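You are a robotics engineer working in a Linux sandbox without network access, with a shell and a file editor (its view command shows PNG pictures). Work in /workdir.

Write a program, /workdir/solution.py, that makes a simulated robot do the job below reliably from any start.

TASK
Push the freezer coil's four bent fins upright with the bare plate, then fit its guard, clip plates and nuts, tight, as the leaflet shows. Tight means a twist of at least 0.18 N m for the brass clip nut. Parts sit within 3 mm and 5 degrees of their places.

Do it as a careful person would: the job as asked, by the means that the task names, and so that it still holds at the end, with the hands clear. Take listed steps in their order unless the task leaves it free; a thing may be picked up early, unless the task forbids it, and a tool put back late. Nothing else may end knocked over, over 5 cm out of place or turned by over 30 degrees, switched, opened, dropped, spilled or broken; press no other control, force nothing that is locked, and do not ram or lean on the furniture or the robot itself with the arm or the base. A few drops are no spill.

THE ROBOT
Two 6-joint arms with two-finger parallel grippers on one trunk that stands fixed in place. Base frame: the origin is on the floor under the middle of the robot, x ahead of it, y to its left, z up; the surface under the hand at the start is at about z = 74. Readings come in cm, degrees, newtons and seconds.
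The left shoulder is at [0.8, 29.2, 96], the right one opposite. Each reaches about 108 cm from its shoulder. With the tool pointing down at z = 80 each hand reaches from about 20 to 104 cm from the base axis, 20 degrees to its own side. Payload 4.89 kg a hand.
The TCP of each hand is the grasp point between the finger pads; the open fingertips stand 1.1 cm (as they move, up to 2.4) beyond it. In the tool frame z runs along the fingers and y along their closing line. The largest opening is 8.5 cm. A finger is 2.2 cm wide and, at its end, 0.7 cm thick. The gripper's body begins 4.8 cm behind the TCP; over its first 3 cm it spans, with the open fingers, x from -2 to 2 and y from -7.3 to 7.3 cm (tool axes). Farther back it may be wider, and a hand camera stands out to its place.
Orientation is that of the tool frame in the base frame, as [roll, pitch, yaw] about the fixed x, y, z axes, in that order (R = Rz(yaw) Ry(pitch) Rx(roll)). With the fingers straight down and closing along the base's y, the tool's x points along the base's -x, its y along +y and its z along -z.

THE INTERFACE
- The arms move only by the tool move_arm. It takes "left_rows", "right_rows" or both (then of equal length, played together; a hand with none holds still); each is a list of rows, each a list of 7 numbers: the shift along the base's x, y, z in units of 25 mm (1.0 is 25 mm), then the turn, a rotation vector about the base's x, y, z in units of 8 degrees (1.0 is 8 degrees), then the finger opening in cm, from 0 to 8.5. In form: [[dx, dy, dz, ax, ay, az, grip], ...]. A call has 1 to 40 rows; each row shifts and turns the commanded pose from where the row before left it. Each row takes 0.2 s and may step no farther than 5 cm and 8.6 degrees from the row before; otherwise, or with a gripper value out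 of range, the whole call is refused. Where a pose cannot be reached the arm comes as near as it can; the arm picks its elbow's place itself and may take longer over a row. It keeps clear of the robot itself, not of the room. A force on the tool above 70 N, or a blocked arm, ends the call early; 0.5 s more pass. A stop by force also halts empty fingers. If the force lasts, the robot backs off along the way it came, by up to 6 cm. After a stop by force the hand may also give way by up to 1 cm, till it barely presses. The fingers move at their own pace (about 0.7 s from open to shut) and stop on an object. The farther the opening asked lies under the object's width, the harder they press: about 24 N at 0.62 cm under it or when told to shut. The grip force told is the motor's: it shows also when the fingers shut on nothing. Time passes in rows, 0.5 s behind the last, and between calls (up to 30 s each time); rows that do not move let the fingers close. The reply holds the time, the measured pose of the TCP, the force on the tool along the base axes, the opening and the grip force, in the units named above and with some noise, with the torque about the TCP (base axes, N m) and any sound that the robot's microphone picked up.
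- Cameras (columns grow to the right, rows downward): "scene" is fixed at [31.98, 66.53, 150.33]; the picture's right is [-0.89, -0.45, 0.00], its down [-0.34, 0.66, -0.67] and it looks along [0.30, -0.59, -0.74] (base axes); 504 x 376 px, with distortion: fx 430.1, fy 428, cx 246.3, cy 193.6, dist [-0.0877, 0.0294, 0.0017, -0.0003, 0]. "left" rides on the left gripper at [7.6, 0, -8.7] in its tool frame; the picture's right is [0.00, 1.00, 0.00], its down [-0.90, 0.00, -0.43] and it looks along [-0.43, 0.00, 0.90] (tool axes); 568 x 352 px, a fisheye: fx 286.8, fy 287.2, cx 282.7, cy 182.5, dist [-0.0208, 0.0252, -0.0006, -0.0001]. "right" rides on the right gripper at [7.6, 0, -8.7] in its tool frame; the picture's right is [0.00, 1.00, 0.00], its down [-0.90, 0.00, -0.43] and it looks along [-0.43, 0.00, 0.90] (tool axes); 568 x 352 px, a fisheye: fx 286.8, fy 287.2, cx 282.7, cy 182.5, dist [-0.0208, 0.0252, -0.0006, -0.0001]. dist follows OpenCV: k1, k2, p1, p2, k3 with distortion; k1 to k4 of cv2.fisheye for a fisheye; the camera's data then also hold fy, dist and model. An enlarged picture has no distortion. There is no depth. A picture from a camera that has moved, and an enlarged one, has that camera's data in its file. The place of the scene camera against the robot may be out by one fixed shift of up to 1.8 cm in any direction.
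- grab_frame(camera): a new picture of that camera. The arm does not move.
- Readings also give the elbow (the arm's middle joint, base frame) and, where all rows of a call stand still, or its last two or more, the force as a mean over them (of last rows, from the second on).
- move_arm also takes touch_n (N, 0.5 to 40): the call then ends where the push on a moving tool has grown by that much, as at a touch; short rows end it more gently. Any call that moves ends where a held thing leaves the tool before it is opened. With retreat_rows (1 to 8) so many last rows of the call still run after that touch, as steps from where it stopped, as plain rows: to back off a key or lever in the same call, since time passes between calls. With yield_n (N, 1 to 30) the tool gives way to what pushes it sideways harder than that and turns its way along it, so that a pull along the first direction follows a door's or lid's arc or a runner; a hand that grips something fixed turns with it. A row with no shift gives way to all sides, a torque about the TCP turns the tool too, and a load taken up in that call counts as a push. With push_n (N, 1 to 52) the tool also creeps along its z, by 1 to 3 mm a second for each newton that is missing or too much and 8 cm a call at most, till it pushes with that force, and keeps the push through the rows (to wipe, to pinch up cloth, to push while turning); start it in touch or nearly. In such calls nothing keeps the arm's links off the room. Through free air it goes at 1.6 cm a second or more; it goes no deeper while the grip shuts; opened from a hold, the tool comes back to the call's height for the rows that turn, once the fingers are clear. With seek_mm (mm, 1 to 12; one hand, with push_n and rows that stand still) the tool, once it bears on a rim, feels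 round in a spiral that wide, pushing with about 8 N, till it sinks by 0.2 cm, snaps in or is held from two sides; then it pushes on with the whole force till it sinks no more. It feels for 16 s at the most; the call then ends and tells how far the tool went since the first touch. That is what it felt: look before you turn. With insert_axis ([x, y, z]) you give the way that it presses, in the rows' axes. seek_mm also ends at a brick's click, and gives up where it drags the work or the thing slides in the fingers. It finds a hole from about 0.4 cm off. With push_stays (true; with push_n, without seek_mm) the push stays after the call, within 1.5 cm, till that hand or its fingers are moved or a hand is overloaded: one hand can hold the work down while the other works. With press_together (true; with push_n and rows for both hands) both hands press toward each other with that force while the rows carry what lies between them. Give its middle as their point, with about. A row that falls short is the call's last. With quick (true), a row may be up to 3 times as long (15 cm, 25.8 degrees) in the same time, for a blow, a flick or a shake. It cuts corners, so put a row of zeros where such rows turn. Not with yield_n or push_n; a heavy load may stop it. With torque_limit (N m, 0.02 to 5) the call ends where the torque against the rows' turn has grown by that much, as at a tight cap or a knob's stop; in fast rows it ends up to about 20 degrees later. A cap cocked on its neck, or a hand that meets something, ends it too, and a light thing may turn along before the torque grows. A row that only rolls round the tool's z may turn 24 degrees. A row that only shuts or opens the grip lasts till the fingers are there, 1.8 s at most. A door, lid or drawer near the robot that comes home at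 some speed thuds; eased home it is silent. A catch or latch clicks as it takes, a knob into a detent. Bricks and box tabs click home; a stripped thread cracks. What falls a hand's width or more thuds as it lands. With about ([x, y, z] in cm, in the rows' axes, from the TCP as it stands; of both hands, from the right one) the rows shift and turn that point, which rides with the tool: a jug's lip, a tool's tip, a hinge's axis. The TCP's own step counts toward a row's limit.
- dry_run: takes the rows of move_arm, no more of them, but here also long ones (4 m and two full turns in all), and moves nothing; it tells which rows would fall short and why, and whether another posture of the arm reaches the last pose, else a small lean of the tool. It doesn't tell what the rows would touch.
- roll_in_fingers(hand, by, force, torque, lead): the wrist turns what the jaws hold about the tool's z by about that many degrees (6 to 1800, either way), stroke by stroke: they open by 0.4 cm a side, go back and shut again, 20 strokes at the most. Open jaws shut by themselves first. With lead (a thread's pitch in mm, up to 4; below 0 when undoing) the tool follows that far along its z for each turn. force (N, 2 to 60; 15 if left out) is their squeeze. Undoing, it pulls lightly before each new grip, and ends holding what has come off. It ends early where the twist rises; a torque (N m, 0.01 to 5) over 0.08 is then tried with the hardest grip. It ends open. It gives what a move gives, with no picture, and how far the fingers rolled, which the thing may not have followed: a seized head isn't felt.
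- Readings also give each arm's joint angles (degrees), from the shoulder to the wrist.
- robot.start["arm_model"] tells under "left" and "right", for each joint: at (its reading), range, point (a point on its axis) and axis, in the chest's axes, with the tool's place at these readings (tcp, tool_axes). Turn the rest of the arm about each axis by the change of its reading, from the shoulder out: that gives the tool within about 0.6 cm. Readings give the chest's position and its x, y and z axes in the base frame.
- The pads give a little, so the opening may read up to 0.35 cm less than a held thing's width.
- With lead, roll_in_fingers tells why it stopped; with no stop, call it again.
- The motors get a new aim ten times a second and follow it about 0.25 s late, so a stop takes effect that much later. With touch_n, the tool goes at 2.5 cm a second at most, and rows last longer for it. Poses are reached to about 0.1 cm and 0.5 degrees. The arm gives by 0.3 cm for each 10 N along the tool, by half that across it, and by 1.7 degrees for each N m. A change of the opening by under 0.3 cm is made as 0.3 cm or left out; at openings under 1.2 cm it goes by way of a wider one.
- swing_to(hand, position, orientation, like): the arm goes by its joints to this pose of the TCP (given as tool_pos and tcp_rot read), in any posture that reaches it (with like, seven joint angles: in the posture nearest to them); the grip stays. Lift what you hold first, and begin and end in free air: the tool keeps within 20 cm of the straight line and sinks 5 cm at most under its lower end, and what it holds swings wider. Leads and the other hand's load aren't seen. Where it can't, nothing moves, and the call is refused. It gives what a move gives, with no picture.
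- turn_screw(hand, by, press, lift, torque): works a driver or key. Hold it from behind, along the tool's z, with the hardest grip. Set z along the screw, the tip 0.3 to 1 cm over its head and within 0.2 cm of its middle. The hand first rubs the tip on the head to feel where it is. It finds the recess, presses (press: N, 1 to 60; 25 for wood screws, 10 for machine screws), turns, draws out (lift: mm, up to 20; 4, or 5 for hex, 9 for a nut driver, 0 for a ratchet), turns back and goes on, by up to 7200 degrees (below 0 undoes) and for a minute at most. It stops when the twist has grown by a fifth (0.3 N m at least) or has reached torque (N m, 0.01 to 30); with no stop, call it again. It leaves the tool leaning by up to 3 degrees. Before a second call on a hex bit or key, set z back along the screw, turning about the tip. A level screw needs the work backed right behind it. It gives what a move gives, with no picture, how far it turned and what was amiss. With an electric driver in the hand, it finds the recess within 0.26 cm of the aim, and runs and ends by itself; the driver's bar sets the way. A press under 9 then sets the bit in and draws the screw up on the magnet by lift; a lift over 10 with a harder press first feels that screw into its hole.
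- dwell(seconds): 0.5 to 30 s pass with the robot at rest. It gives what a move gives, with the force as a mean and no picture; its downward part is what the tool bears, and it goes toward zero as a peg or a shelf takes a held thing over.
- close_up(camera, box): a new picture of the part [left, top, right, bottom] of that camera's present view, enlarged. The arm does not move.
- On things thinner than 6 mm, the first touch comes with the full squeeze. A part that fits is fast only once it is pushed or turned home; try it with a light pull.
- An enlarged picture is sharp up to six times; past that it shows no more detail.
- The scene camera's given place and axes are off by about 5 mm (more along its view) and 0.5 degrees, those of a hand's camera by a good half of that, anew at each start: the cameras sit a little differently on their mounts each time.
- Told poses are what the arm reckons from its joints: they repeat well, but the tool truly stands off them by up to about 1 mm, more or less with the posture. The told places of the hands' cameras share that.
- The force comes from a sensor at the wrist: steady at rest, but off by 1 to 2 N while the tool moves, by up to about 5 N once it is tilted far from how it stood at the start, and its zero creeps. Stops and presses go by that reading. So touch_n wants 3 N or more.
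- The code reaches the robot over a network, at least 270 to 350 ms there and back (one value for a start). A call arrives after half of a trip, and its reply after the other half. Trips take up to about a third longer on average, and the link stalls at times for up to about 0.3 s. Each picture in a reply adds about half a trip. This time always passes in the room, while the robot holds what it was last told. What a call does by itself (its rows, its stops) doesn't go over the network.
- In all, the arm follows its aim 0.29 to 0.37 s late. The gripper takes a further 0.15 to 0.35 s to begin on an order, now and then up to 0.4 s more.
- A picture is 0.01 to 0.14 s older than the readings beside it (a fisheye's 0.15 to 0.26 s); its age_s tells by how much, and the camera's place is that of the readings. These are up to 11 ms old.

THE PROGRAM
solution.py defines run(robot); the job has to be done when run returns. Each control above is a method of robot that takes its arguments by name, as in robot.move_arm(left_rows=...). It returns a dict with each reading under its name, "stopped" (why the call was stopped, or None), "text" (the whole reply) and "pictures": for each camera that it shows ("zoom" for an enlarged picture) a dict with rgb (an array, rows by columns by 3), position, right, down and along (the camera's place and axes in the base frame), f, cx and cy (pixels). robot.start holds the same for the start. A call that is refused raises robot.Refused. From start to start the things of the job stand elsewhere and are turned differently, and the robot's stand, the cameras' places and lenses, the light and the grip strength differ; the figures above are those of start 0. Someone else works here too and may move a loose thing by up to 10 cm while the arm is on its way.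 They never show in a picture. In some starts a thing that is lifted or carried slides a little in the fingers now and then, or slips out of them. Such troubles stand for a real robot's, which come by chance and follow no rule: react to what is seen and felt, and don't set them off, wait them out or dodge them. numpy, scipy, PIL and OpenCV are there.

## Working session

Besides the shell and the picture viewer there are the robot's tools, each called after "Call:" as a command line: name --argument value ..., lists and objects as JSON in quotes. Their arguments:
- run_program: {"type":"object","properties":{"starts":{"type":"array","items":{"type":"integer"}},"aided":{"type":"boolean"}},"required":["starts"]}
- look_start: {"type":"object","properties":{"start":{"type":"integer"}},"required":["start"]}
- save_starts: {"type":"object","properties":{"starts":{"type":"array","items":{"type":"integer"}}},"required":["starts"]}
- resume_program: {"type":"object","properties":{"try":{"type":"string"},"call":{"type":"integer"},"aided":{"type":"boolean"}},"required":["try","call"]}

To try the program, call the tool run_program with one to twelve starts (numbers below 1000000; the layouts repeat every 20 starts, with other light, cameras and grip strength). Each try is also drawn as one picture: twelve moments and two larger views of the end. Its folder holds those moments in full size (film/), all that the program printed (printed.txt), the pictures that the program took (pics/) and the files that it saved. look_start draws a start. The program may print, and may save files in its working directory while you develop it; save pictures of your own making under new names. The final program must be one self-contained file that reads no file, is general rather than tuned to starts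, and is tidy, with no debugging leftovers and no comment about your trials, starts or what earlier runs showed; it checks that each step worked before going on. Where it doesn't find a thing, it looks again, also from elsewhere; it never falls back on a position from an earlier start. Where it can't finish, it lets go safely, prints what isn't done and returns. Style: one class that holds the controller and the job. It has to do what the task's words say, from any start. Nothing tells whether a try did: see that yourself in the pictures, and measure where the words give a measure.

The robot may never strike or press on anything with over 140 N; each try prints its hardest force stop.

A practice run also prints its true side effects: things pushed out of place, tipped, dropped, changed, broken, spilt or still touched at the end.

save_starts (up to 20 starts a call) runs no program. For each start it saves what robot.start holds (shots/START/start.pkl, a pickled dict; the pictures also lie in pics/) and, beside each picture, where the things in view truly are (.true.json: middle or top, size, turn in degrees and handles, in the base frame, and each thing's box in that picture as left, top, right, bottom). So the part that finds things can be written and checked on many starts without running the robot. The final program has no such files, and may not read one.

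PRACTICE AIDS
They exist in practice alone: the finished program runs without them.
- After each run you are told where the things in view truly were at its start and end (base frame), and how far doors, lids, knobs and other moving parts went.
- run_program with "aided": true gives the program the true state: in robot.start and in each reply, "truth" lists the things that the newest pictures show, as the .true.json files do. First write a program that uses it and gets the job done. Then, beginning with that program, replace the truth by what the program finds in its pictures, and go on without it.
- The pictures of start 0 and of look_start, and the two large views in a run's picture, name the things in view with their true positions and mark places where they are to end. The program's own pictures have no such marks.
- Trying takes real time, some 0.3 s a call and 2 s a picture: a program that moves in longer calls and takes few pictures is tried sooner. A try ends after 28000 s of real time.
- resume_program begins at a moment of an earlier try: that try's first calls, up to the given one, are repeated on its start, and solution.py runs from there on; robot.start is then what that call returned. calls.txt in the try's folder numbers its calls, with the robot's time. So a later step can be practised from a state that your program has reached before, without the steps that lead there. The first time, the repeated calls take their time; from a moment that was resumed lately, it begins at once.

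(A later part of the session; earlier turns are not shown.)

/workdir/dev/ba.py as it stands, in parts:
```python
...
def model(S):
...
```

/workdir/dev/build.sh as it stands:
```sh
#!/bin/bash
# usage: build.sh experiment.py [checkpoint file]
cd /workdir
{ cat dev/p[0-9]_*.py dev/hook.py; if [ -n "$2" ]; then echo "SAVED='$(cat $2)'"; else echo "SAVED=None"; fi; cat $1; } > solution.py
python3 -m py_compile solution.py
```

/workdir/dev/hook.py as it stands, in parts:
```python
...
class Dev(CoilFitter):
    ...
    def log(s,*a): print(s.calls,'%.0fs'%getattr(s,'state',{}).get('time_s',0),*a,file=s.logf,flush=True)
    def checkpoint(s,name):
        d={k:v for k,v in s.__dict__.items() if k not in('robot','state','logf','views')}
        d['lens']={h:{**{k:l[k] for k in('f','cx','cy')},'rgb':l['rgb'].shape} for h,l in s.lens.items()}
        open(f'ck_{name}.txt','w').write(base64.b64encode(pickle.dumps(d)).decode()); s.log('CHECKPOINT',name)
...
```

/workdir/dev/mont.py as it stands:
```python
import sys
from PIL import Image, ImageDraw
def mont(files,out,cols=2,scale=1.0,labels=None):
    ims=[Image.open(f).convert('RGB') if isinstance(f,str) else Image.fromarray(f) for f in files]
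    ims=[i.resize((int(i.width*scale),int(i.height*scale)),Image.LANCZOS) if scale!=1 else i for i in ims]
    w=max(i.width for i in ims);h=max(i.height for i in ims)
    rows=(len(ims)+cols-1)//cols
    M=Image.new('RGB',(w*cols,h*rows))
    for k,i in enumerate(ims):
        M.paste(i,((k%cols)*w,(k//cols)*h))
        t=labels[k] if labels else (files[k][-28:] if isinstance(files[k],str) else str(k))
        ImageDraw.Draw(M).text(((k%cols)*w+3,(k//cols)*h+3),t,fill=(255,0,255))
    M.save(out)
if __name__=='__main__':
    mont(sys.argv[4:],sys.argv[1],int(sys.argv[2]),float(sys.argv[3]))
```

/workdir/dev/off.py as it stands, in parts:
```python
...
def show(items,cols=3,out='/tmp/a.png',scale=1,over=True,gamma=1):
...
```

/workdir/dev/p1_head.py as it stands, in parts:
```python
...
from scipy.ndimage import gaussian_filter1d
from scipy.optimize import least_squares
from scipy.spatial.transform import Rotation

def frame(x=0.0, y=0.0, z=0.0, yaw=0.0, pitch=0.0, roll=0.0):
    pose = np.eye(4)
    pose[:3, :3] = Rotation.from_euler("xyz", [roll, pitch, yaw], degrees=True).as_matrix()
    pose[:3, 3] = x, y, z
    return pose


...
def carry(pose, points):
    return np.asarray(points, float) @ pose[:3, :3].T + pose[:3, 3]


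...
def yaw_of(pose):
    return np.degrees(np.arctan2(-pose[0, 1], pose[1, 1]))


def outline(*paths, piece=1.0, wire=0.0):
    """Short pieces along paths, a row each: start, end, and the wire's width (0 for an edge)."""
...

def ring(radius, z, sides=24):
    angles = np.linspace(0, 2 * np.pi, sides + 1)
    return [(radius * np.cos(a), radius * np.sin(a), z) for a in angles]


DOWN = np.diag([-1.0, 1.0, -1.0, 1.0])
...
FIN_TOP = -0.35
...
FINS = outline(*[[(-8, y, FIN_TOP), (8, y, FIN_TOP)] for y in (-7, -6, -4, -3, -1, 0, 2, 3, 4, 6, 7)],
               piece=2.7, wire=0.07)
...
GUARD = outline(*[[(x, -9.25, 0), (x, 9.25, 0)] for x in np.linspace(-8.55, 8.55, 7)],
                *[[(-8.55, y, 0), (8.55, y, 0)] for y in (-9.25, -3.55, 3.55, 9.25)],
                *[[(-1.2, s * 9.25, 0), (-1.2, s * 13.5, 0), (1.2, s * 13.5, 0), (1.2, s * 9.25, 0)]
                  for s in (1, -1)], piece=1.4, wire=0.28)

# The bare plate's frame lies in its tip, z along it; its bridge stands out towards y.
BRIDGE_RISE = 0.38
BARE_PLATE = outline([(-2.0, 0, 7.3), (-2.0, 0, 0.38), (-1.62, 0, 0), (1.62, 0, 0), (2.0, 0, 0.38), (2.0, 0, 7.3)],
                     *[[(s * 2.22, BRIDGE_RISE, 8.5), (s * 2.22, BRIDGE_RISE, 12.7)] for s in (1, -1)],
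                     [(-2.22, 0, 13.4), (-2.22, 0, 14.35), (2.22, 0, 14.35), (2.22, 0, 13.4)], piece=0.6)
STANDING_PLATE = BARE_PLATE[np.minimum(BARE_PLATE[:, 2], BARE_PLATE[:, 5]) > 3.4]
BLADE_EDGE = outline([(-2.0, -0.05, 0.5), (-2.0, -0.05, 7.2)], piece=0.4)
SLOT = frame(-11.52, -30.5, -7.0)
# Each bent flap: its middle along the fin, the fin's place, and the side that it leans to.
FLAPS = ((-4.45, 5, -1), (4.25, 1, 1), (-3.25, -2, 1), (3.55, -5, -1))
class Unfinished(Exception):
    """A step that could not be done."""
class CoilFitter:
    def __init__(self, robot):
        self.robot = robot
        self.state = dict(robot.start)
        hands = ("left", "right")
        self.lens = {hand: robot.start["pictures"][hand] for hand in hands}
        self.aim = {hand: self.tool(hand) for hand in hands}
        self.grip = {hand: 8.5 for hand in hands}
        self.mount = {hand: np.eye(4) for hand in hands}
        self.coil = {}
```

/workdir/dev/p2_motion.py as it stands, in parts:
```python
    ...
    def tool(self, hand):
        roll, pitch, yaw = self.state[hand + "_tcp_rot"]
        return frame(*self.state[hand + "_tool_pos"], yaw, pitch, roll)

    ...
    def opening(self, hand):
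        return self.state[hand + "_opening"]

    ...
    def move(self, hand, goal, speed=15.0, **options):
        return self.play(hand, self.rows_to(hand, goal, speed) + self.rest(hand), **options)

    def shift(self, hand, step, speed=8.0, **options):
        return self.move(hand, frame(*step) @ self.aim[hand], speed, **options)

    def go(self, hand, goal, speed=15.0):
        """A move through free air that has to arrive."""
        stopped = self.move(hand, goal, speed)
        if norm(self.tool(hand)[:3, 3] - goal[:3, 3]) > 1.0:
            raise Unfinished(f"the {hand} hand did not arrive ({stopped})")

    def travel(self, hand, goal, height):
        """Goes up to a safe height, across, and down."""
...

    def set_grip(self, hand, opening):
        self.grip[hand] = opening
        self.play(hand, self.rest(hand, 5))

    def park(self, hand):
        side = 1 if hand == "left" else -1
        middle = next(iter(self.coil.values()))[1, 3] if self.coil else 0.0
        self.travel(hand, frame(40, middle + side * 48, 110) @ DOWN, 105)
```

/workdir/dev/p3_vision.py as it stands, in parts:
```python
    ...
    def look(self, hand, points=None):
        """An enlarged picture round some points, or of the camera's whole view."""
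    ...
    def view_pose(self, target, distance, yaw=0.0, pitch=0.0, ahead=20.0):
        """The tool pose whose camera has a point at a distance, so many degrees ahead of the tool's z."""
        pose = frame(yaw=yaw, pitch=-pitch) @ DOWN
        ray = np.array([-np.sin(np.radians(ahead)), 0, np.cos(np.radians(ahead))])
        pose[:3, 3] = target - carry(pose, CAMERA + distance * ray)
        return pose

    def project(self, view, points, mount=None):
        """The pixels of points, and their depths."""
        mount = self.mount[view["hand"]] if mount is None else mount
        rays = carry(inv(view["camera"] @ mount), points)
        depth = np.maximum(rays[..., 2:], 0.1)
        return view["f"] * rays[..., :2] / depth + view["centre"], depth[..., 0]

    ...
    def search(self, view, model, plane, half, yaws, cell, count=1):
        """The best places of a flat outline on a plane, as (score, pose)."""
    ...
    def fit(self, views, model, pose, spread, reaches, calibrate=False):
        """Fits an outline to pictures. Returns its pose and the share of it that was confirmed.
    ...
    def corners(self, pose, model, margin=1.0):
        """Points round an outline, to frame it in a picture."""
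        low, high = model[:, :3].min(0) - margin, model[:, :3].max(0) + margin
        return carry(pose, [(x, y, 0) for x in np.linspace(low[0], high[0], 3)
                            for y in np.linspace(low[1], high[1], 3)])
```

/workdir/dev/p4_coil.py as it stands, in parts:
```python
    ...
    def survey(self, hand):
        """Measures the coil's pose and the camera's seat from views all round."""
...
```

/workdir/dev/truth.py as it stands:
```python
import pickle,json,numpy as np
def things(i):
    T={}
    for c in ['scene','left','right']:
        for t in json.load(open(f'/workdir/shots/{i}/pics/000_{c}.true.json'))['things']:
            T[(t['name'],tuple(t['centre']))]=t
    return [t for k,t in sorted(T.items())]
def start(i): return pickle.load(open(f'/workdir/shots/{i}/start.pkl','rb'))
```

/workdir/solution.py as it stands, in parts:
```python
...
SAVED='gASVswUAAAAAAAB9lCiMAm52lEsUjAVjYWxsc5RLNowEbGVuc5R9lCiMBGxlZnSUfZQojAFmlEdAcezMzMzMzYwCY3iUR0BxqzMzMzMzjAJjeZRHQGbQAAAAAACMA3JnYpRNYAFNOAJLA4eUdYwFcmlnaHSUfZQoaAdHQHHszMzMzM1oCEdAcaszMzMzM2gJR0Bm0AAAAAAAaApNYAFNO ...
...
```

View /tmp/a.png

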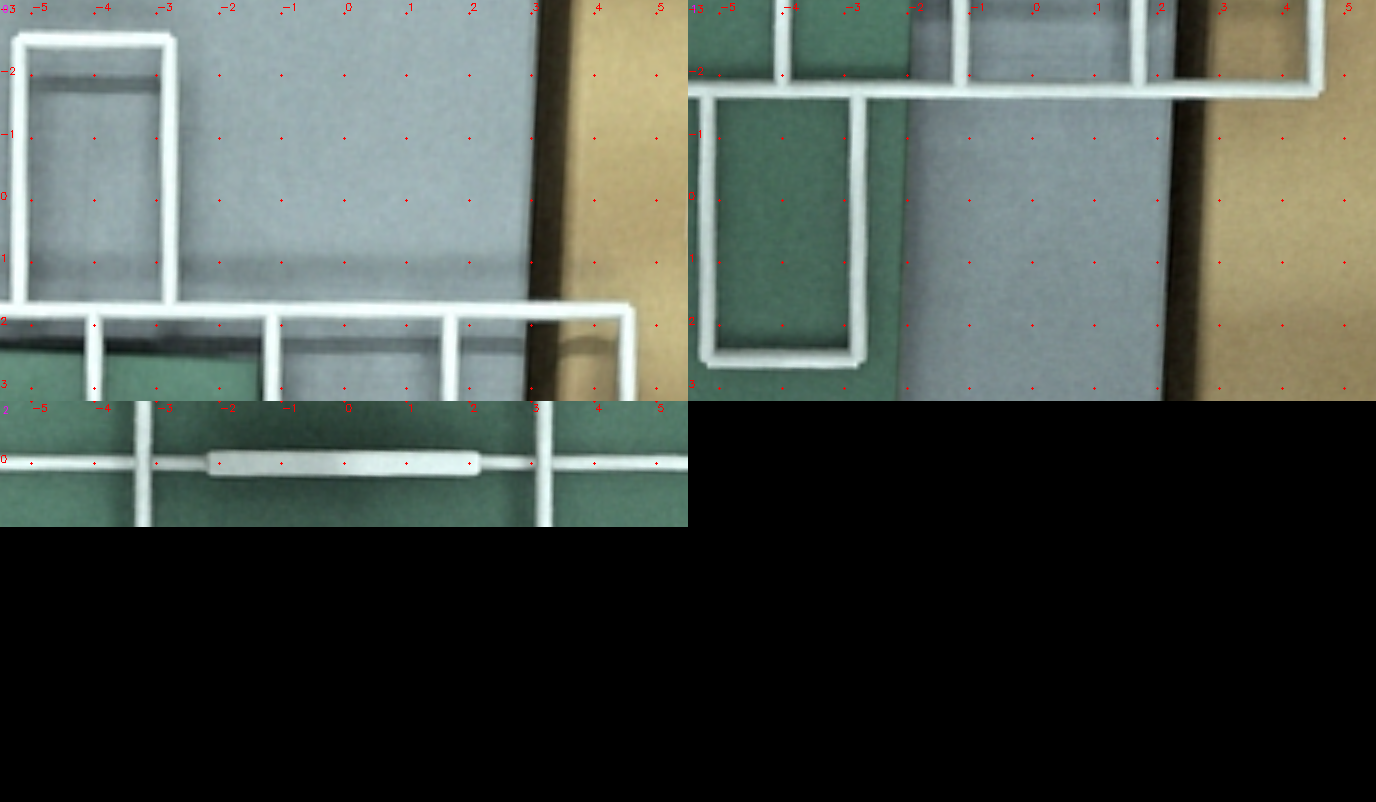

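```bash
cd /workdir/dev; python3 - <<'E'
import re
s=open('p1_head.py').read()
s=s.replace("from scipy.optimize import least_squares\n","")
s=s.replace('''def ring(radius''','''def rectangle(x, y):
    return [(-x, -y, 0), (x, -y, 0), (x, y, 0), (-x, y, 0), (-x, -y, 0)]


def ring(radius''')
s=s.replace("s * 13.5, 0), (1.2, s * 13.5, 0)","s * 13.57, 0), (1.2, s * 13.57, 0)")
s=s.replace('''# The bare plate's frame''','''GUARD_SEAT = frame(z=0.14)

# A clip plate's frame lies under its hole, x towards its bridge.
CLIP = outline([(2.7, -2, 0.1), (-3.78, -2, 0.1), (-4.17, -1.61, 0.1), (-4.17, 1.61, 0.1), (-3.78, 2, 0.1), (2.7, 2, 0.1)],
               *[[(2.75, s * 2.21, 0.1), (3.5, s * 2.21, 0.48), (8.7, s * 2.21, 0.48)] for s in (1, -1)],
               [(9.3, -2.21, 0.1), (10.2, -2.21, 0.1), (10.2, 2.21, 0.1), (9.3, 2.21, 0.1)], piece=0.7)
STANDS = (frame(0, -21.5, -4.1), frame(0, -30.5, -4.1))
STUDS = (frame(-6.15, 12.41), frame(-6.15, -12.41))

# The bare plate's frame''')
s=re.sub(r"BLADE_EDGE = .*\n","",s)
s=s.replace('''SLOT = frame(-11.52, -30.5, -7.0)
''','''SLOT = frame(-11.5, -30.5, -3.45)
SLOT_DEPTH = 3.55
HOLDER = outline(rectangle(3.0, 1.4), rectangle(2.11, 0.14), piece=0.5)
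FLAP = outline([(-2.4, 0, FIN_TOP), (2.4, 0, FIN_TOP)], piece=0.6, wire=0.07)
''')
s=s.replace('''        self.coil = {}
''','''        self.coil = {}
        self.held = None
''')
open('p1_head.py','w').write(s)

s=open('p2_motion.py').read()
s=s.replace('''    def set_grip(''','''    def lower(self, hand, goal, beyond=0.3, speed=1.0):
        """Goes to a pose and a little beyond it, till it touches. Returns how far short it stopped."""
        self.move(hand, goal @ frame(z=beyond), speed, touch_n=3.5)
        return -(inv(goal) @ self.tool(hand))[2, 3]

    def set_grip(''')
open('p2_motion.py','w').write(s)

s=open('p3_vision.py').read()
s=s.replace('''    def project(self''','''    def visit(self, hand, points, distance, yaw=0.0, pitch=0.0, ahead=20.0, height=100.0):
        """Takes the camera to some points, its yaw counted from the coil's, and looks at them."""
        goal = self.view_pose(points.mean(0), distance, yaw_of(self.coil[hand]) + yaw, pitch, ahead)
        self.travel(hand, goal, height)
        return self.look(hand, points)

    def project(self''')
s=s.replace('''        low, high = model[:, :3].min(0) - margin, model[:, :3].max(0) + margin
        return carry(pose, [(x, y, 0) for x in np.linspace(low[0], high[0], 3)
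                            for y in np.linspace(low[1], high[1], 3)])
''','''        ends = model[:, :6].reshape(-1, 3)
        low, high = ends.min(0) - [margin, margin, 0], ends.max(0) + [margin, margin, 0]
        return carry(pose, np.stack(np.meshgrid(*np.linspace(low, high, 3).T), -1).reshape(-1, 3))
''')
open('p3_vision.py','w').write(s)
E
cat > p5_fins.py <<'E'
    # ---- The fins

    def take_bare_plate(self):
        standing = self.coil["right"] @ SLOT @ frame(z=-SLOT_DEPTH, roll=-1)
        for _ in range(3):
            points = self.corners(standing, STANDING_PLATE, 1.5)
            views = [self.visit("right", points, 24, yaw, 25, 22, 102) for yaw in (-50, 50)]
            plate, share = self.fit(views, STANDING_PLATE, standing, (0.3, 0.2, 0.1, 2, 1, 1), (0.6, 0.3, 0.15))
            if share < 0.4:
                continue
            grasp = plate @ frame(0, BRIDGE_RISE, 11.1) @ DOWN
            self.travel("right", grasp @ frame(z=-7), 102)
            self.set_grip("right", 2.0)
            if self.lower("right", grasp, 0, 2.5) < 0.3:
                self.set_grip("right", 0.0)
                if self.opening("right") > 0.08:
                    self.held = inv(grasp) @ plate
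                    self.shift("right", (0, 0, 4.5), 3)
                    return
                self.set_grip("right", 2.0)
            self.shift("right", (0, 0, 8))
        raise Unfinished("the bare plate could not be picked up")

    def sight_blade(self, view):
        """Corrects the blade's place across the fingers, from its edge-on picture."""
        plate = view["tool"] @ self.held
        for reach in (0.4, 0.15, 0.06):
            face = 0.05 * np.sign((inv(plate) @ view["camera"] @ self.mount["right"])[1, 3])
            edge = outline([(-2, -face, 0.5), (-2, -face, 7.2)], piece=0.4)
            plate, share = self.fit([view], edge, plate, (0.01, 0.3, 0.01, 1.5, 0.01, 0.01), (reach,))
        self.held = inv(view["tool"]) @ plate
        return share

    def measure_blade(self):
        """Shows the bare plate to both cameras, in front of the coil, to learn how it sits in the fingers."""
        station = frame(-14, 0, 1.5)
        self.travel("right", self.coil["right"] @ station @ inv(self.held), 95)
        across = self.coil["left"] @ inv(self.coil["right"])
        plate = self.tool("right") @ self.held
        self.sight_blade(self.look("right", self.corners(plate @ frame(-2), BARE_PLATE[:12], 1)))
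        plate = across @ self.tool("right") @ self.held
        view = self.look("left", self.corners(plate, BARE_PLATE, 2))
        plate, share = self.fit([view], BARE_PLATE, plate, (0.5, 0.01, 0.5, 0.05, 3, 0.05), (0.8, 0.4, 0.15))
        self.held = inv(across @ self.tool("right")) @ plate
        if share < 0.3:
            raise Unfinished("the bare plate is not in the fingers")

    def bent_flaps(self):
        """The flaps whose tops the left camera does not see in line with their fins."""
        view = self.look("left", self.corners(self.coil["left"], FINS))
        coil, _ = self.fit([view], FINS, self.coil["left"], [0.1] * 6, (0.2, 0.1))
        bent = []
        for x, y, side in FLAPS:
            flap, share = self.fit([view], FLAP, coil @ frame(x, y), (0.01, 0.3, 0.01, 0.01, 0.01, 0.01), (0.25, 0.1))
            if share < 0.6 or abs((inv(coil) @ flap)[1, 3] - y) > 0.06:
                bent.append((x, y, side))
        return bent

    def push_flap(self, x, y, side, press):
        """Slips the blade in behind a flap, and pushes till it also meets the straight part of the fin."""
        def blade(along, across, z=-1.15):
            return self.coil["right"] @ frame(x - np.sign(x) * along, y + side * across, z) @ inv(self.held)

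        self.travel("right", blade(5.2, 0.5, 0.6), 0)
        if self.lower("right", blade(5.2, 0.5), 0, 1.5) < 0.2:
            self.move("right", blade(5.2, 0.92), 1.0)
            if not self.move("right", blade(1.4, 0.92), 1.5, touch_n=4):
                self.move("right", blade(1.4, 0.085 - press), 0.6)
                self.move("right", blade(1.4, 0.5), 1.5)
        self.shift("right", (0, 0, 3), 4)

    def return_bare_plate(self):
        slot = self.coil["right"] @ SLOT
        self.travel("right", slot @ frame(z=1.0) @ inv(self.held), 98)
        for offset in (0, 0.08, -0.08, 0.16, -0.16):
            self.go("right", slot @ frame(z=0.6) @ inv(self.held), 4)
            view = self.look("right", np.vstack([self.corners(slot, HOLDER), carry(slot, [(-2, 0, 8)])]))
            slot, _ = self.fit([view], HOLDER, slot, (0.1, 0.1, 0.02, 0.01, 0.01, 0.3), (0.25, 0.1))
            self.sight_blade(view)
            self.move("right", slot @ frame(0, offset, 0.4) @ inv(self.held), 2)
            if self.lower("right", slot @ frame(0, offset, -0.7) @ inv(self.held), 0) < 0.15:
                if self.lower("right", slot @ frame(0, offset, -SLOT_DEPTH) @ inv(self.held), speed=1.5) < 0.5:
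                    self.set_grip("right", 2.0)
                    self.held = None
                    self.shift("right", (0, 0, 9))
                    return
        raise Unfinished("the bare plate did not go back into its slot")

    def straighten_fins(self):
        self.take_bare_plate()
        coil = self.coil["left"]
        self.travel("left", self.view_pose(carry(coil, (-14, 0, 4)), 42, yaw_of(coil) - 90, 33, 10), 110)
        pushes = dict.fromkeys(FLAPS, 0)
        while True:
            self.measure_blade()
            bent = self.bent_flaps()
            if not bent or pushes[bent[0]] == 4:
                break
            self.push_flap(*bent[0], 0.25 + 0.08 * pushes[bent[0]])
            pushes[bent[0]] += 1
        self.return_bare_plate()
        if bent:
            raise Unfinished(f"{len(bent)} of the fins are still bent")

E
cat > p6_parts.py <<'E'
    # ---- The guard and the clip plates

    def find_guard(self):
        coil = self.coil["left"]
        for x, y in ((0, 31), (0, 42), (-10, 31), (0, 18)):
            plane = coil @ frame(x, y, -6.9)
            view = self.visit("left", self.corners(plane, GUARD, 14), 40, 0, -10, 12, 104)
            for _, pose in self.search(view, GUARD, plane, (14, 14), np.arange(-90, 90, 2.0), 0.2, 2):
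                pose, share = self.fit([view], GUARD, pose, (1, 1, 0.5, 3, 3, 3), (0.8, 0.5, 0.3, 0.15))
                if share > 0.5:
                    return pose
        raise Unfinished("the guard was not found")

    def sight_held(self, hand, model, spread):
        """Corrects the held thing's place in the fingers. Returns the share of it that was seen."""
        pose = self.tool(hand) @ self.held
        view = self.look(hand, self.corners(pose, model))
        pose, share = self.fit([view], model, pose, spread, (0.5, 0.25, 0.1))
        self.held = inv(view["tool"]) @ pose
        return share

    def fit_guard(self):
        coil = self.coil["left"]
        guard = self.find_guard()
        turn = 90 if (yaw_of(guard) - yaw_of(coil) + 90 + 90) % 360 < 180 else -90
        hold = frame(z=2.9, yaw=turn) @ DOWN
        self.travel("left", guard @ hold @ frame(z=-6), 95)
        guard, share = self.fit([self.look("left")], GUARD, guard, (1, 1, 0.5, 3, 3, 3), (0.5, 0.25, 0.1))
        self.set_grip("left", 2.4)
        self.go("left", guard @ hold @ frame(z=-3))
        self.lower("left", guard @ hold, 0, 2.5)
        self.set_grip("left", 0.0)
        self.held = inv(hold)
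        self.shift("left", (0, 0, 3), 4)
        self.sight_held("left", GUARD, (0.2, 0.5, 0.5, 3, 1, 1))
        seat = coil @ GUARD_SEAT
        if abs(yaw_of(seat @ hold) - yaw_of(self.aim["left"])) > 90:
            seat = seat @ frame(yaw=180)
        self.travel("left", seat @ frame(z=1.8) @ inv(self.held), 89)
        self.sight_held("left", GUARD, (0.2, 0.5, 0.5, 3, 1, 1))
        self.go("left", seat @ frame(z=1.1) @ inv(self.held), 4)
        self.sight_held("left", GUARD, (0.2, 0.5, 0.5, 3, 1, 1))
        self.go("left", seat @ frame(z=1.0) @ inv(self.held), 4)
        short = self.lower("left", seat @ inv(self.held))
        self.log("guard short", short)
        self.set_grip("left", 2.4)
        self.held = None
        self.shift("left", (0, 0, 5))
        view = self.visit("left", self.corners(seat, GUARD), 28, 0, -10, 12, 90)
        guard, share = self.fit([view], GUARD, seat, (0.5, 0.5, 0.5, 2, 2, 2), (0.5, 0.25, 0.1))

    def fit_clip(self, stand, stud):
        coil = self.coil["right"]
        clip = coil @ stand
        view = self.visit("right", self.corners(clip, CLIP, 2), 24, 0, -10, 12, 95)
        clip, share = self.fit([view], CLIP, clip, (0.3, 0.3, 0.1, 1, 0.5, 3), (0.5, 0.25, 0.1))
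        hold = frame(3.7, 0, 2.1) @ DOWN
        self.go("right", clip @ hold @ frame(z=-8))
        self.set_grip("right", 5.6)
        self.go("right", clip @ hold @ frame(z=-2))
        self.lower("right", clip @ hold, 0, 2.5)
        self.set_grip("right", 3.8)
        self.held = inv(hold)
        self.shift("right", (0, 0, 2.5), 3)
        self.sight_held("right", CLIP, (0.3, 0.1, 0.3, 1, 4, 1))
        seat = coil @ stud
        self.travel("right", seat @ frame(z=2.0) @ inv(self.held), 88.5)
        self.sight_held("right", CLIP, (0.3, 0.1, 0.3, 1, 4, 1))
        self.go("right", seat @ frame(z=1.4) @ inv(self.held), 4)
        self.look("right", self.corners(seat, CLIP))
        short = self.lower("right", seat @ inv(self.held))
        self.log("clip short", short)
        self.look("right", self.corners(seat, CLIP))
        self.set_grip("right", 4.9)
        self.held = None
        self.shift("right", (0, 0, 5), 4)
        view = self.visit("right", self.corners(seat, CLIP), 22, 0, -10, 12, 90)
        clip, share = self.fit([view], CLIP, seat, (0.5, 0.5, 0.5, 2, 2, 2), (0.5, 0.25, 0.1))

E
cat > /tmp/e.py <<'E'
def run(robot):
    s=Dev(robot,SAVED)
    try:
        s.survey('left'); s.park('left'); s.survey('right'); s.checkpoint('survey')
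        s.straighten_fins(); s.park('right'); s.checkpoint('fins')
        s.fit_guard(); s.park('left'); s.checkpoint('guard')
        for a,b in zip(STANDS,STUDS): s.fit_clip(a,b)
        s.checkpoint('clips')
    except Unfinished as e: print('UNFINISHED',e)
E
sed -i "s/s.survey('left'); s.park/s.park('right'); s.survey('left'); s.park/" /tmp/e.py; ./build.sh /tmp/e.py
```

```text
(no output)
```

Call:
run_program --starts '[0,7]'

```text
start 0: the program ran to its end; ended at 385 s after 194 calls; force stops 0; side effects: none; picture: runs/011_start0/film.png
truly, at the start (base frame, cm): wire guard middle [72.1, 32.7, 76.2], turned -97.0 degrees; padded clip plate middle [65.1, -24.5, 78.0], turned -9.0 degrees; padded clip plate middle [63.7, -33.3, 78.0], turned -9.0 degrees; brass clip nut middle [74.4, -32.6, 74.8], turned -55.0 degrees; brass clip nut middle [49.6, -12.2, 75.7], turned -172.0 degrees; standing bare plate middle [49.4, -30.7, 82.1], turned 81.0 degrees; first bent freezer fin middle [61.9, 2.6, 80.7], turned to 22.0 degrees (shut 0.0, open 33.0); third bent freezer fin middle [62.1, -3.9, 80.7], turned to 22.0 degrees (shut 0.0, open 33.0); second bent freezer fin middle [70.0, -2.1, 80.7], turned to 22.0 degrees (shut 0.0, open 33.0); freezer coil middle [65.6, -2.7, 78.9], turned -99.0 degrees; fourth bent freezer fin middle [68.2, -8.6, 80.7], turned to 22.0 degrees (shut 0.0, open 33.0); folded work shirt middle [56.8, -59.5, 76.9], turned -98.0 degrees; green kit board middle [63.1, -2.4, 76.2], turned -99.0 degrees; folded work shirt middle [58.6, -59.2, 74.9], turned -100.0 degrees; freezer coil leaflet middle [92.5, 0.3, 87.3], turned -96.0 degrees
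truly, at the end (base frame, cm): wire guard middle [65.6, -2.7, 83.2], turned -99.0 degrees; padded clip plate middle [64.3, 10.0, 82.2], turned -9.0 degrees; padded clip plate middle [60.4, -14.5, 82.2], turned -9.0 degrees; brass clip nut middle [74.4, -32.6, 74.8], turned -55.0 degrees; brass clip nut middle [49.6, -12.2, 75.7], turned -172.0 degrees; fourth bent freezer fin middle [68.3, -8.2, 80.7], turned to -0.2 degrees (shut 0.0, open 33.0); third bent freezer fin middle [62.0, -4.2, 80.7], turned to -0.3 degrees (shut 0.0, open 33.0); second bent freezer fin middle [69.9, -2.4, 80.7], turned to 0.1 degrees (shut 0.0, open 33.0); freezer coil middle [65.6, -2.7, 78.9], turned -99.0 degrees; green kit board middle [63.1, -2.3, 76.2], turned -99.0 degrees; first bent freezer fin middle [62.0, 2.9, 80.7], turned to -0.0 degrees (shut 0.0, open 33.0); standing bare plate middle [49.5, -30.8, 82.1], turned 81.0 degrees; freezer coil leaflet middle [92.5, 0.3, 87.3], turned -96.0 degrees
truly, parts that move: first bent freezer fin turns from 0 (shut) to 33 (open) degrees: 22 at the start, -0 to 22 on the way, -0 at the end; third bent freezer fin turns from 0 (shut) to 33 (open) degrees: 22 at the start, -0.3 to 22 on the way, -0.3 at the end; second bent freezer fin turns from 0 (shut) to 33 (open) degrees: 22 at the start, 0.1 to 22 on the way, 0.1 at the end; fourth bent freezer fin turns from 0 (shut) to 33 (open) degrees: 22 at the start, -0.2 to 22 on the way, -0.2 at the end

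start 7: the program ran to its end; ended at 292 s after 145 calls; force stops 0; side effects: fin tool is still touched; picture: runs/011_start7/film.png
truly, at the start (base frame, cm): wire guard middle [43.3, 54.4, 76.2], turned 7.0 degrees; padded clip plate middle [51.3, -0.1, 78.0], turned 9.0 degrees; padded clip plate middle [52.6, -9.0, 78.0], turned 9.0 degrees; brass clip nut middle [33.9, -7.1, 75.7], turned 84.0 degrees; brass clip nut middle [28.0, 4.3, 75.3], turned 102.0 degrees; standing bare plate middle [38.3, -10.9, 82.1], turned 99.0 degrees; second bent freezer fin middle [49.0, 22.6, 80.7], turned to 22.0 degrees (shut 0.0, open 33.0); fourth bent freezer fin middle [49.4, 16.0, 80.7], turned to 22.0 degrees (shut 0.0, open 33.0); freezer coil leaflet middle [73.2, 20.9, 87.3], turned -78.0 degrees; first bent freezer fin middle [39.9, 24.6, 80.7], turned to 22.0 degrees (shut 0.0, open 33.0); folded work shirt middle [54.1, -36.0, 76.9], turned -80.0 degrees; folded work shirt middle [55.7, -35.3, 74.9], turned -83.0 degrees; freezer coil middle [45.0, 20.7, 78.9], turned -81.0 degrees; third bent freezer fin middle [42.1, 18.5, 80.7], turned to 22.0 degrees (shut 0.0, open 33.0); green kit board middle [42.6, 20.3, 76.2], turned -81.0 degrees; short return bend middle [55.2, 76.5, 76.7], turned -81.0 degrees
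truly, at the end (base frame, cm): wire guard middle [43.3, 54.4, 76.2], turned 7.0 degrees; padded clip plate middle [51.3, -0.1, 78.0], turned 9.0 degrees; padded clip plate middle [52.6, -9.0, 78.0], turned 9.0 degrees; brass clip nut middle [33.9, -7.1, 75.7], turned 84.0 degrees; brass clip nut middle [28.0, 4.3, 75.3], turned 102.0 degrees; standing bare plate middle [38.3, -11.1, 85.6], turned 74.0 degrees; fourth bent freezer fin middle [49.3, 16.3, 80.7], turned to -0.2 degrees (shut 0.0, open 33.0); third bent freezer fin middle [42.1, 18.2, 80.7], turned to -0.1 degrees (shut 0.0, open 33.0); folded work shirt middle [54.1, -36.0, 76.9], turned -80.0 degrees; green kit board middle [42.6, 20.3, 76.2], turned -81.0 degrees; folded work shirt middle [55.7, -35.3, 74.9], turned -83.0 degrees; freezer coil middle [45.0, 20.7, 78.9], turned -81.0 degrees; second bent freezer fin middle [49.1, 22.3, 80.7], turned to 0.0 degrees (shut 0.0, open 33.0); first bent freezer fin middle [39.9, 24.9, 80.7], turned to 0.0 degrees (shut 0.0, open 33.0)
truly, parts that move: second bent freezer fin turns from 0 (shut) to 33 (open) degrees: 22 at the start, 0 to 22 on the way, 0 at the end; fourth bent freezer fin turns from 0 (shut) to 33 (open) degrees: 22 at the start, -0.2 to 22 on the way, -0.2 at the end; first bent freezer fin turns from 0 (shut) to 33 (open) degrees: 22 at the start, 0 to 22 on the way, 0 at the end; third bent freezer fin turns from 0 (shut) to 33 (open) degrees: 22 at the start, -0.1 to 22 on the way, -0.1 at the end
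UNFINISHED the bare plate did not go back into its slot
```

```bash
cd /workdir; grep -v 'fit FL\|fit FINS' runs/011_start7/log.txt | awk '$1>=112' | cut -c1-200 | head -70
```

```text
112 234s    . move r  [44.21 14.89 91.7 ] [ 177.9   -0.6 -171.4] F [0.1, 0.1, -0.2] T [-0.01, 0.03, 0.0] op 0.2 38.2  
113 236s    . move r {'touch_n': 4} [48.03 15.41 91.68] [ 177.9   -0.6 -171.4] F [-0.1, -0.2, 0.0] T [0.04, 0.0, -0.01] op 0.2 38.3  
114 240s    . move r  [47.86 16.36 91.64] [ 178.8   -0.7 -171.4] F [0.4, -5.1, -0.4] T [-0.34, 0.07, 0.02] op 0.2 38.6  
115 244s    . move r  [47.94 15.99 91.74] [ 177.4   -0.5 -171.3] F [-0.1, -0.5, -0.6] T [0.06, 0.0, -0.02] op 0.2 38.7  
116 246s    . move r  [47.93 15.98 94.71] [ 177.4   -0.5 -171.3] F [-0.5, -0.2, -0.9] T [0.02, -0.07, -0.03] op 0.2 38.6  
117 248s    . move r  [47.92 15.94 95.01] [ 177.4   -0.5 -171.3] F [-0.1, -0.3, -0.8] T [0.04, -0.02, -0.04] op 0.2 38.6  
118 249s    . move r  [31.1  18.83 94.95] [ 177.4   -0.5 -171.3] F [0.1, -0.6, -0.1] T [0.08, 0.01, -0.01] op 0.2 38.7  
119 252s    . move r  [31.13 18.83 94.3 ] [ 177.4   -0.5 -171.3] F [-0.1, 0.0, 0.4] T [0.01, 0.01, 0.0] op 0.2 38.7  
120 254s look right 34
120 254s fit ? [34] share 0.45 at [31.1  18.65 83.21] yaw 8.69 step [ 0.   -0.05  0.  ] [-0.66 -0.    0.  ] 
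120 254s fit ? [34] share 1.00 at [31.09 18.7  83.21] yaw 8.69 step [-0.    0.05  0.  ] [ 0.56  0.   -0.  ] 
120 254s fit ? [34] share 1.00 at [31.09 18.7  83.21] yaw 8.69 step [-0.  0.  0.] [ 0.04  0.   -0.  ] 
121 254s look left 35
121 254s fit BARE_PLATE [35] share 0.61 at [31.1  18.67 83.32] yaw 8.77 step [-0.02  0.   -0.  ] [-0.01  0.06  0.  ] 
122 254s look left 36
123 254s    . move r  [31.13 18.82 98.  ] [ 177.4   -0.5 -171.3] F [0.6, -0.1, -0.7] T [0.02, 0.08, -0.03] op 0.2 38.6  
124 258s    . move r  [ 38.2  -10.96  97.97] [ 177.4   -0.5 -171.3] F [-0.1, 0.1, -0.1] T [-0.03, 0.01, -0.01] op 0.2 38.3  
125 261s    . move r  [ 38.18 -10.97  90.4 ] [ 177.2   -0.2 -171.3] F [-0.1, -0.1, -0.3] T [0.0, 0.02, 0.0] op 0.2 38.0  
126 263s    . move r  [ 38.18 -10.94  89.98] [ 177.9   -0.5 -171.3] F [-0.2, -0.5, 0.2] T [0.07, -0.02, -0.01] op 0.2 38.3  
127 265s look right 37
127 265s fit HOLDER [37] share 0.89 at [ 38.27 -11.13  78.26] yaw 8.68 step [ 0.08  0.05 -0.01] [-0.    0.    0.01] 
127 265s fit ? [37] share 0.59 at [ 38.16 -11.3   78.89] yaw 8.69 step [ 0.   -0.14  0.  ] [0.13 0.   0.  ] 
127 265s fit ? [37] share 0.88 at [ 38.17 -11.35  78.89] yaw 8.69 step [ 0.   -0.05  0.  ] [-0.38 -0.    0.  ] 
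127 265s fit ? [37] share 0.94 at [ 38.17 -11.36  78.89] yaw 8.69 step [ 0. -0.  0.] [0. 0. 0.] 
128 265s    . move r  [ 38.17 -10.74  89.78] [ 177.9   -0.5 -171.3] F [0.0, 0.0, 0.4] T [0.0, 0.01, 0.0] op 0.2 38.3  
129 267s    . move r {'touch_n': 3.5} [ 38.26 -10.65  89.31] [ 177.9   -0.5 -171.3] F [-0.2, -0.8, 0.8] T [0.06, -0.06, 0.0] op 0.2 38.0 stopped in row 5 (right hand): the force on the tool changed by
130 269s    . move r  [ 38.2  -10.83  89.95] [ 177.9   -0.5 -171.3] F [-0.3, -0.5, -0.5] T [0.08, -0.02, -0.01] op 0.2 38.6  
131 271s look right 38
131 271s fit HOLDER [38] share 0.83 at [ 38.29 -11.14  78.25] yaw 8.69 step [ 0.02 -0.01 -0.01] [0.   0.   0.01] 
131 271s fit ? [38] share 0.29 at [ 38.19 -11.29  78.86] yaw 8.70 step [ 0.   -0.05  0.  ] [-0.64 -0.    0.  ] 
131 271s fit ? [38] share 0.41 at [ 38.2  -11.32  78.86] yaw 8.70 step [ 0.   -0.03 -0.  ] [-0.3 -0.   0. ] 
131 271s fit ? [38] share 0.47 at [ 38.2  -11.36  78.86] yaw 8.70 step [ 0.   -0.04 -0.  ] [-0.29 -0.    0.  ] 
132 271s    . move r  [ 38.27 -10.87  89.8 ] [ 176.6   -0.4 -171.3] F [-0.1, -0.3, 0.3] T [0.01, -0.01, -0.02] op 0.2 37.9  
133 273s    . move r {'touch_n': 3.5} [ 38.3  -10.86  89.35] [ 176.6   -0.4 -171.3] F [-0.3, -0.1, 1.4] T [0.01, -0.06, 0.0] op 0.2 38.4 stopped in row 5 (right hand): the force on the tool changed by
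134 275s    . move r  [ 38.29 -10.86  89.95] [ 176.6   -0.4 -171.3] F [-0.3, -0.3, -0.5] T [0.04, -0.03, -0.04] op 0.2 38.4  
135 277s look right 39
135 277s fit HOLDER [39] share 0.96 at [ 38.27 -11.12  78.24] yaw 8.71 step [-0.02  0.02 -0.01] [0.   0.   0.02] 
135 277s fit ? [39] share 0.47 at [ 38.25 -10.95  78.85] yaw 8.69 step [-0.    0.19  0.  ] [ 1.42  0.   -0.  ] 
135 277s fit ? [39] share 1.00 at [ 38.24 -10.9   78.85] yaw 8.68 step [-0.    0.05  0.  ] [ 0.79  0.   -0.  ] 
135 277s fit ? [39] share 1.00 at [ 38.25 -10.95  78.85] yaw 8.68 step [-0.   -0.05  0.  ] [-0.38  0.    0.  ] 
136 277s    . move r  [ 38.24 -10.75  89.75] [ 178.2   -0.4 -171.3] F [0.3, -0.4, -0.6] T [0.06, 0.06, -0.02] op 0.2 38.6  
137 279s    . move r {'touch_n': 3.5} [ 38.22 -10.75  89.33] [ 178.2   -0.4 -171.3] F [-0.2, -0.5, 0.5] T [0.05, -0.03, -0.01] op 0.2 38.4 stopped in row 4 (right hand): the force on the tool changed 
138 281s    . move r  [ 38.31 -10.69  89.91] [ 178.2   -0.4 -171.3] F [0.0, -0.8, -0.5] T [0.13, -0.01, -0.03] op 0.2 38.8  
139 282s look right 40
139 282s fit HOLDER [40] share 0.94 at [ 38.27 -11.13  78.24] yaw 8.69 step [-0.   -0.01 -0.01] [ 0.    0.   -0.02] 
139 282s fit ? [40] share 0.47 at [ 38.29 -10.9   78.82] yaw 8.69 step [-0.    0.18  0.  ] [ 0.86  0.   -0.  ] 
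139 282s fit ? [40] share 0.71 at [ 38.29 -10.93  78.82] yaw 8.69 step [-0.   -0.03 -0.  ] [-0.02  0.    0.  ] 
139 282s fit ? [40] share 1.00 at [ 38.29 -10.96  78.82] yaw 8.70 step [-0.   -0.03  0.  ] [-0.34  0.    0.  ] 
140 282s    . move r  [ 38.29 -10.59  89.7 ] [ 178.8   -0.7 -171.3] F [0.1, 0.0, 0.1] T [0.0, 0.02, -0.01] op 0.2 38.4  
141 285s    . move r {'touch_n': 3.5} [ 38.29 -10.62  89.33] [ 178.8   -0.7 -171.3] F [0.1, -0.2, 1.2] T [0.02, 0.05, -0.01] op 0.2 38.1 stopped in row 5 (right hand): the force on the tool changed by
142 286s    . move r  [ 38.25 -10.76  89.89] [ 178.8   -0.7 -171.3] F [-0.1, 0.1, -0.7] T [-0.01, -0.02, -0.04] op 0.2 38.7  
143 288s look right 41
143 288s fit HOLDER [41] share 0.91 at [ 38.27 -11.13  78.22] yaw 8.68 step [ 0.   -0.   -0.01] [-0.  0. -0.] 
143 288s fit ? [41] share 1.00 at [ 38.19 -11.14  78.8 ] yaw 8.70 step [0.   0.02 0.  ] [-0.15  0.   -0.  ] 
143 288s fit ? [41] share 0.82 at [ 38.21 -11.24  78.8 ] yaw 8.70 step [ 0.  -0.1  0. ] [-0.  0.  0.] 
143 288s fit ? [41] share 1.00 at [ 38.2  -11.21  78.8 ] yaw 8.70 step [ 0.    0.03 -0.  ] [-0.18  0.   -0.  ] 
144 288s    . move r  [ 38.33 -10.89  89.71] [ 178.8   -0.7 -171.3] F [0.1, -0.2, -0.1] T [0.01, 0.02, -0.02] op 0.2 37.9  
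145 290s    . move r {'touch_n': 3.5} [ 38.35 -10.89  89.34] [ 178.8   -0.7 -171.3] F [-0.1, 0.0, 0.6] T [0.0, -0.01, -0.02] op 0.2 38.6 stopped in row 5 (right hand): the force on the tool changed by
```

```bash
cd /workdir; cat > /tmp/s.py <<'E'
exec(open('/workdir/dev/off.py').read())
show([('011_start7',n) for n in (34,35,36,37,39,41)],3,gamma=.8,scale=.9)
E
python3 /tmp/s.py; grep 'fit ?\|BARE\|HOLDER\|STAND' runs/011_start0/log.txt | cut -c1-150
```

```text
43 84s fit STANDING_PLATE [17, 18] share 0.58 at [ 49.36 -31.01  74.91] yaw -8.46 step [-0.03  0.08  0.03] [-0.04 -0.16  0.58] 
55 115s fit ? [19] share 0.73 at [51.74 -0.68 83.28] yaw -8.90 step [-0.   -0.07  0.  ] [-0.78  0.    0.  ] 
55 115s fit ? [19] share 1.00 at [51.72 -0.8  83.28] yaw -8.89 step [ 0.   -0.13  0.  ] [-0.76 -0.    0.  ] 
55 115s fit ? [19] share 1.00 at [51.72 -0.81 83.28] yaw -8.89 step [ 0. -0.  0.] [-0.08 -0.    0.  ] 
56 115s fit BARE_PLATE [20] share 0.79 at [51.76 -0.76 83.47] yaw -8.94 step [0.03 0.01 0.16] [ 0.01  0.11 -0.  ] 
68 140s fit ? [22] share 0.91 at [51.66 -0.62 83.33] yaw -9.00 step [ 0.  -0.1  0. ] [-0.27 -0.    0.  ] 
68 140s fit ? [22] share 1.00 at [51.67 -0.62 83.33] yaw -9.00 step [-0.  0.  0.] [ 0.  0. -0.] 
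68 140s fit ? [22] share 1.00 at [51.67 -0.62 83.33] yaw -9.00 step [-0.  0.  0.] [ 0.  0. -0.] 
69 140s fit BARE_PLATE [23] share 0.73 at [51.7  -0.58 83.29] yaw -9.04 step [ 0.03  0.   -0.07] [-0.  -0.1 -0. ] 
81 165s fit ? [25] share 0.36 at [51.65 -0.62 83.34] yaw -9.10 step [ 0.   -0.04  0.  ] [-0.86 -0.    0.  ] 
81 165s fit ? [25] share 0.64 at [51.65 -0.65 83.34] yaw -9.10 step [ 0.   -0.03  0.  ] [-0.8 -0.   0. ] 
81 165s fit ? [25] share 0.64 at [51.65 -0.65 83.34] yaw -9.10 step [ 0. -0. -0.] [-0.03 -0.    0.  ] 
82 165s fit BARE_PLATE [26] share 0.82 at [51.63 -0.61 83.23] yaw -9.13 step [-0.02  0.   -0.14] [-0.02  0.08  0.  ] 
94 190s fit ? [28] share 0.27 at [51.66 -0.58 83.32] yaw -9.00 step [ 0.   -0.03  0.  ] [0.09 0.   0.  ] 
94 190s fit ? [28] share 0.64 at [51.66 -0.61 83.32] yaw -9.00 step [ 0.   -0.03  0.  ] [-0.57 -0.    0.  ] 
94 190s fit ? [28] share 0.64 at [51.66 -0.61 83.32] yaw -9.00 step [-0.  0.  0.] [-0.07 -0.   -0.  ] 
95 190s fit BARE_PLATE [29] share 0.77 at [51.7  -0.57 83.35] yaw -9.04 step [ 0.03  0.   -0.  ] [-0.01 -0.07  0.  ] 
107 216s fit ? [31] share 0.09 at [51.77 -0.48 83.32] yaw -9.10 step [-0.    0.04  0.  ] [ 1.02  0.   -0.  ] 
107 216s fit ? [31] share 0.73 at [51.77 -0.51 83.32] yaw -9.10 step [ 0.   -0.03  0.  ] [-0.66 -0.    0.  ] 
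107 216s fit ? [31] share 0.73 at [51.77 -0.51 83.32] yaw -9.10 step [-0.  0. -0.] [-0.01 -0.   -0.  ] 
108 216s fit BARE_PLATE [32] share 0.77 at [51.77 -0.47 83.43] yaw -9.14 step [-0.01  0.    0.08] [ 0.   -0.01  0.  ] 
114 226s fit HOLDER [34] share 0.91 at [ 49.42 -31.08  78.4 ] yaw -9.03 step [ 0.03  0.03 -0.02] [-0.    0.    0.01] 
114 226s fit ? [34] share 0.94 at [ 49.39 -30.94  78.98] yaw -9.11 step [-0.    0.11  0.  ] [ 1.68  0.   -0.  ] 
114 226s fit ? [34] share 0.94 at [ 49.39 -30.91  78.98] yaw -9.11 step [-0.    0.03  0.  ] [ 0.34  0.   -0.  ] 
114 226s fit ? [34] share 1.00 at [ 49.39 -30.91  78.98] yaw -9.11 step [-0.  0.  0.] [ 0.03  0.   -0.  ] 
```

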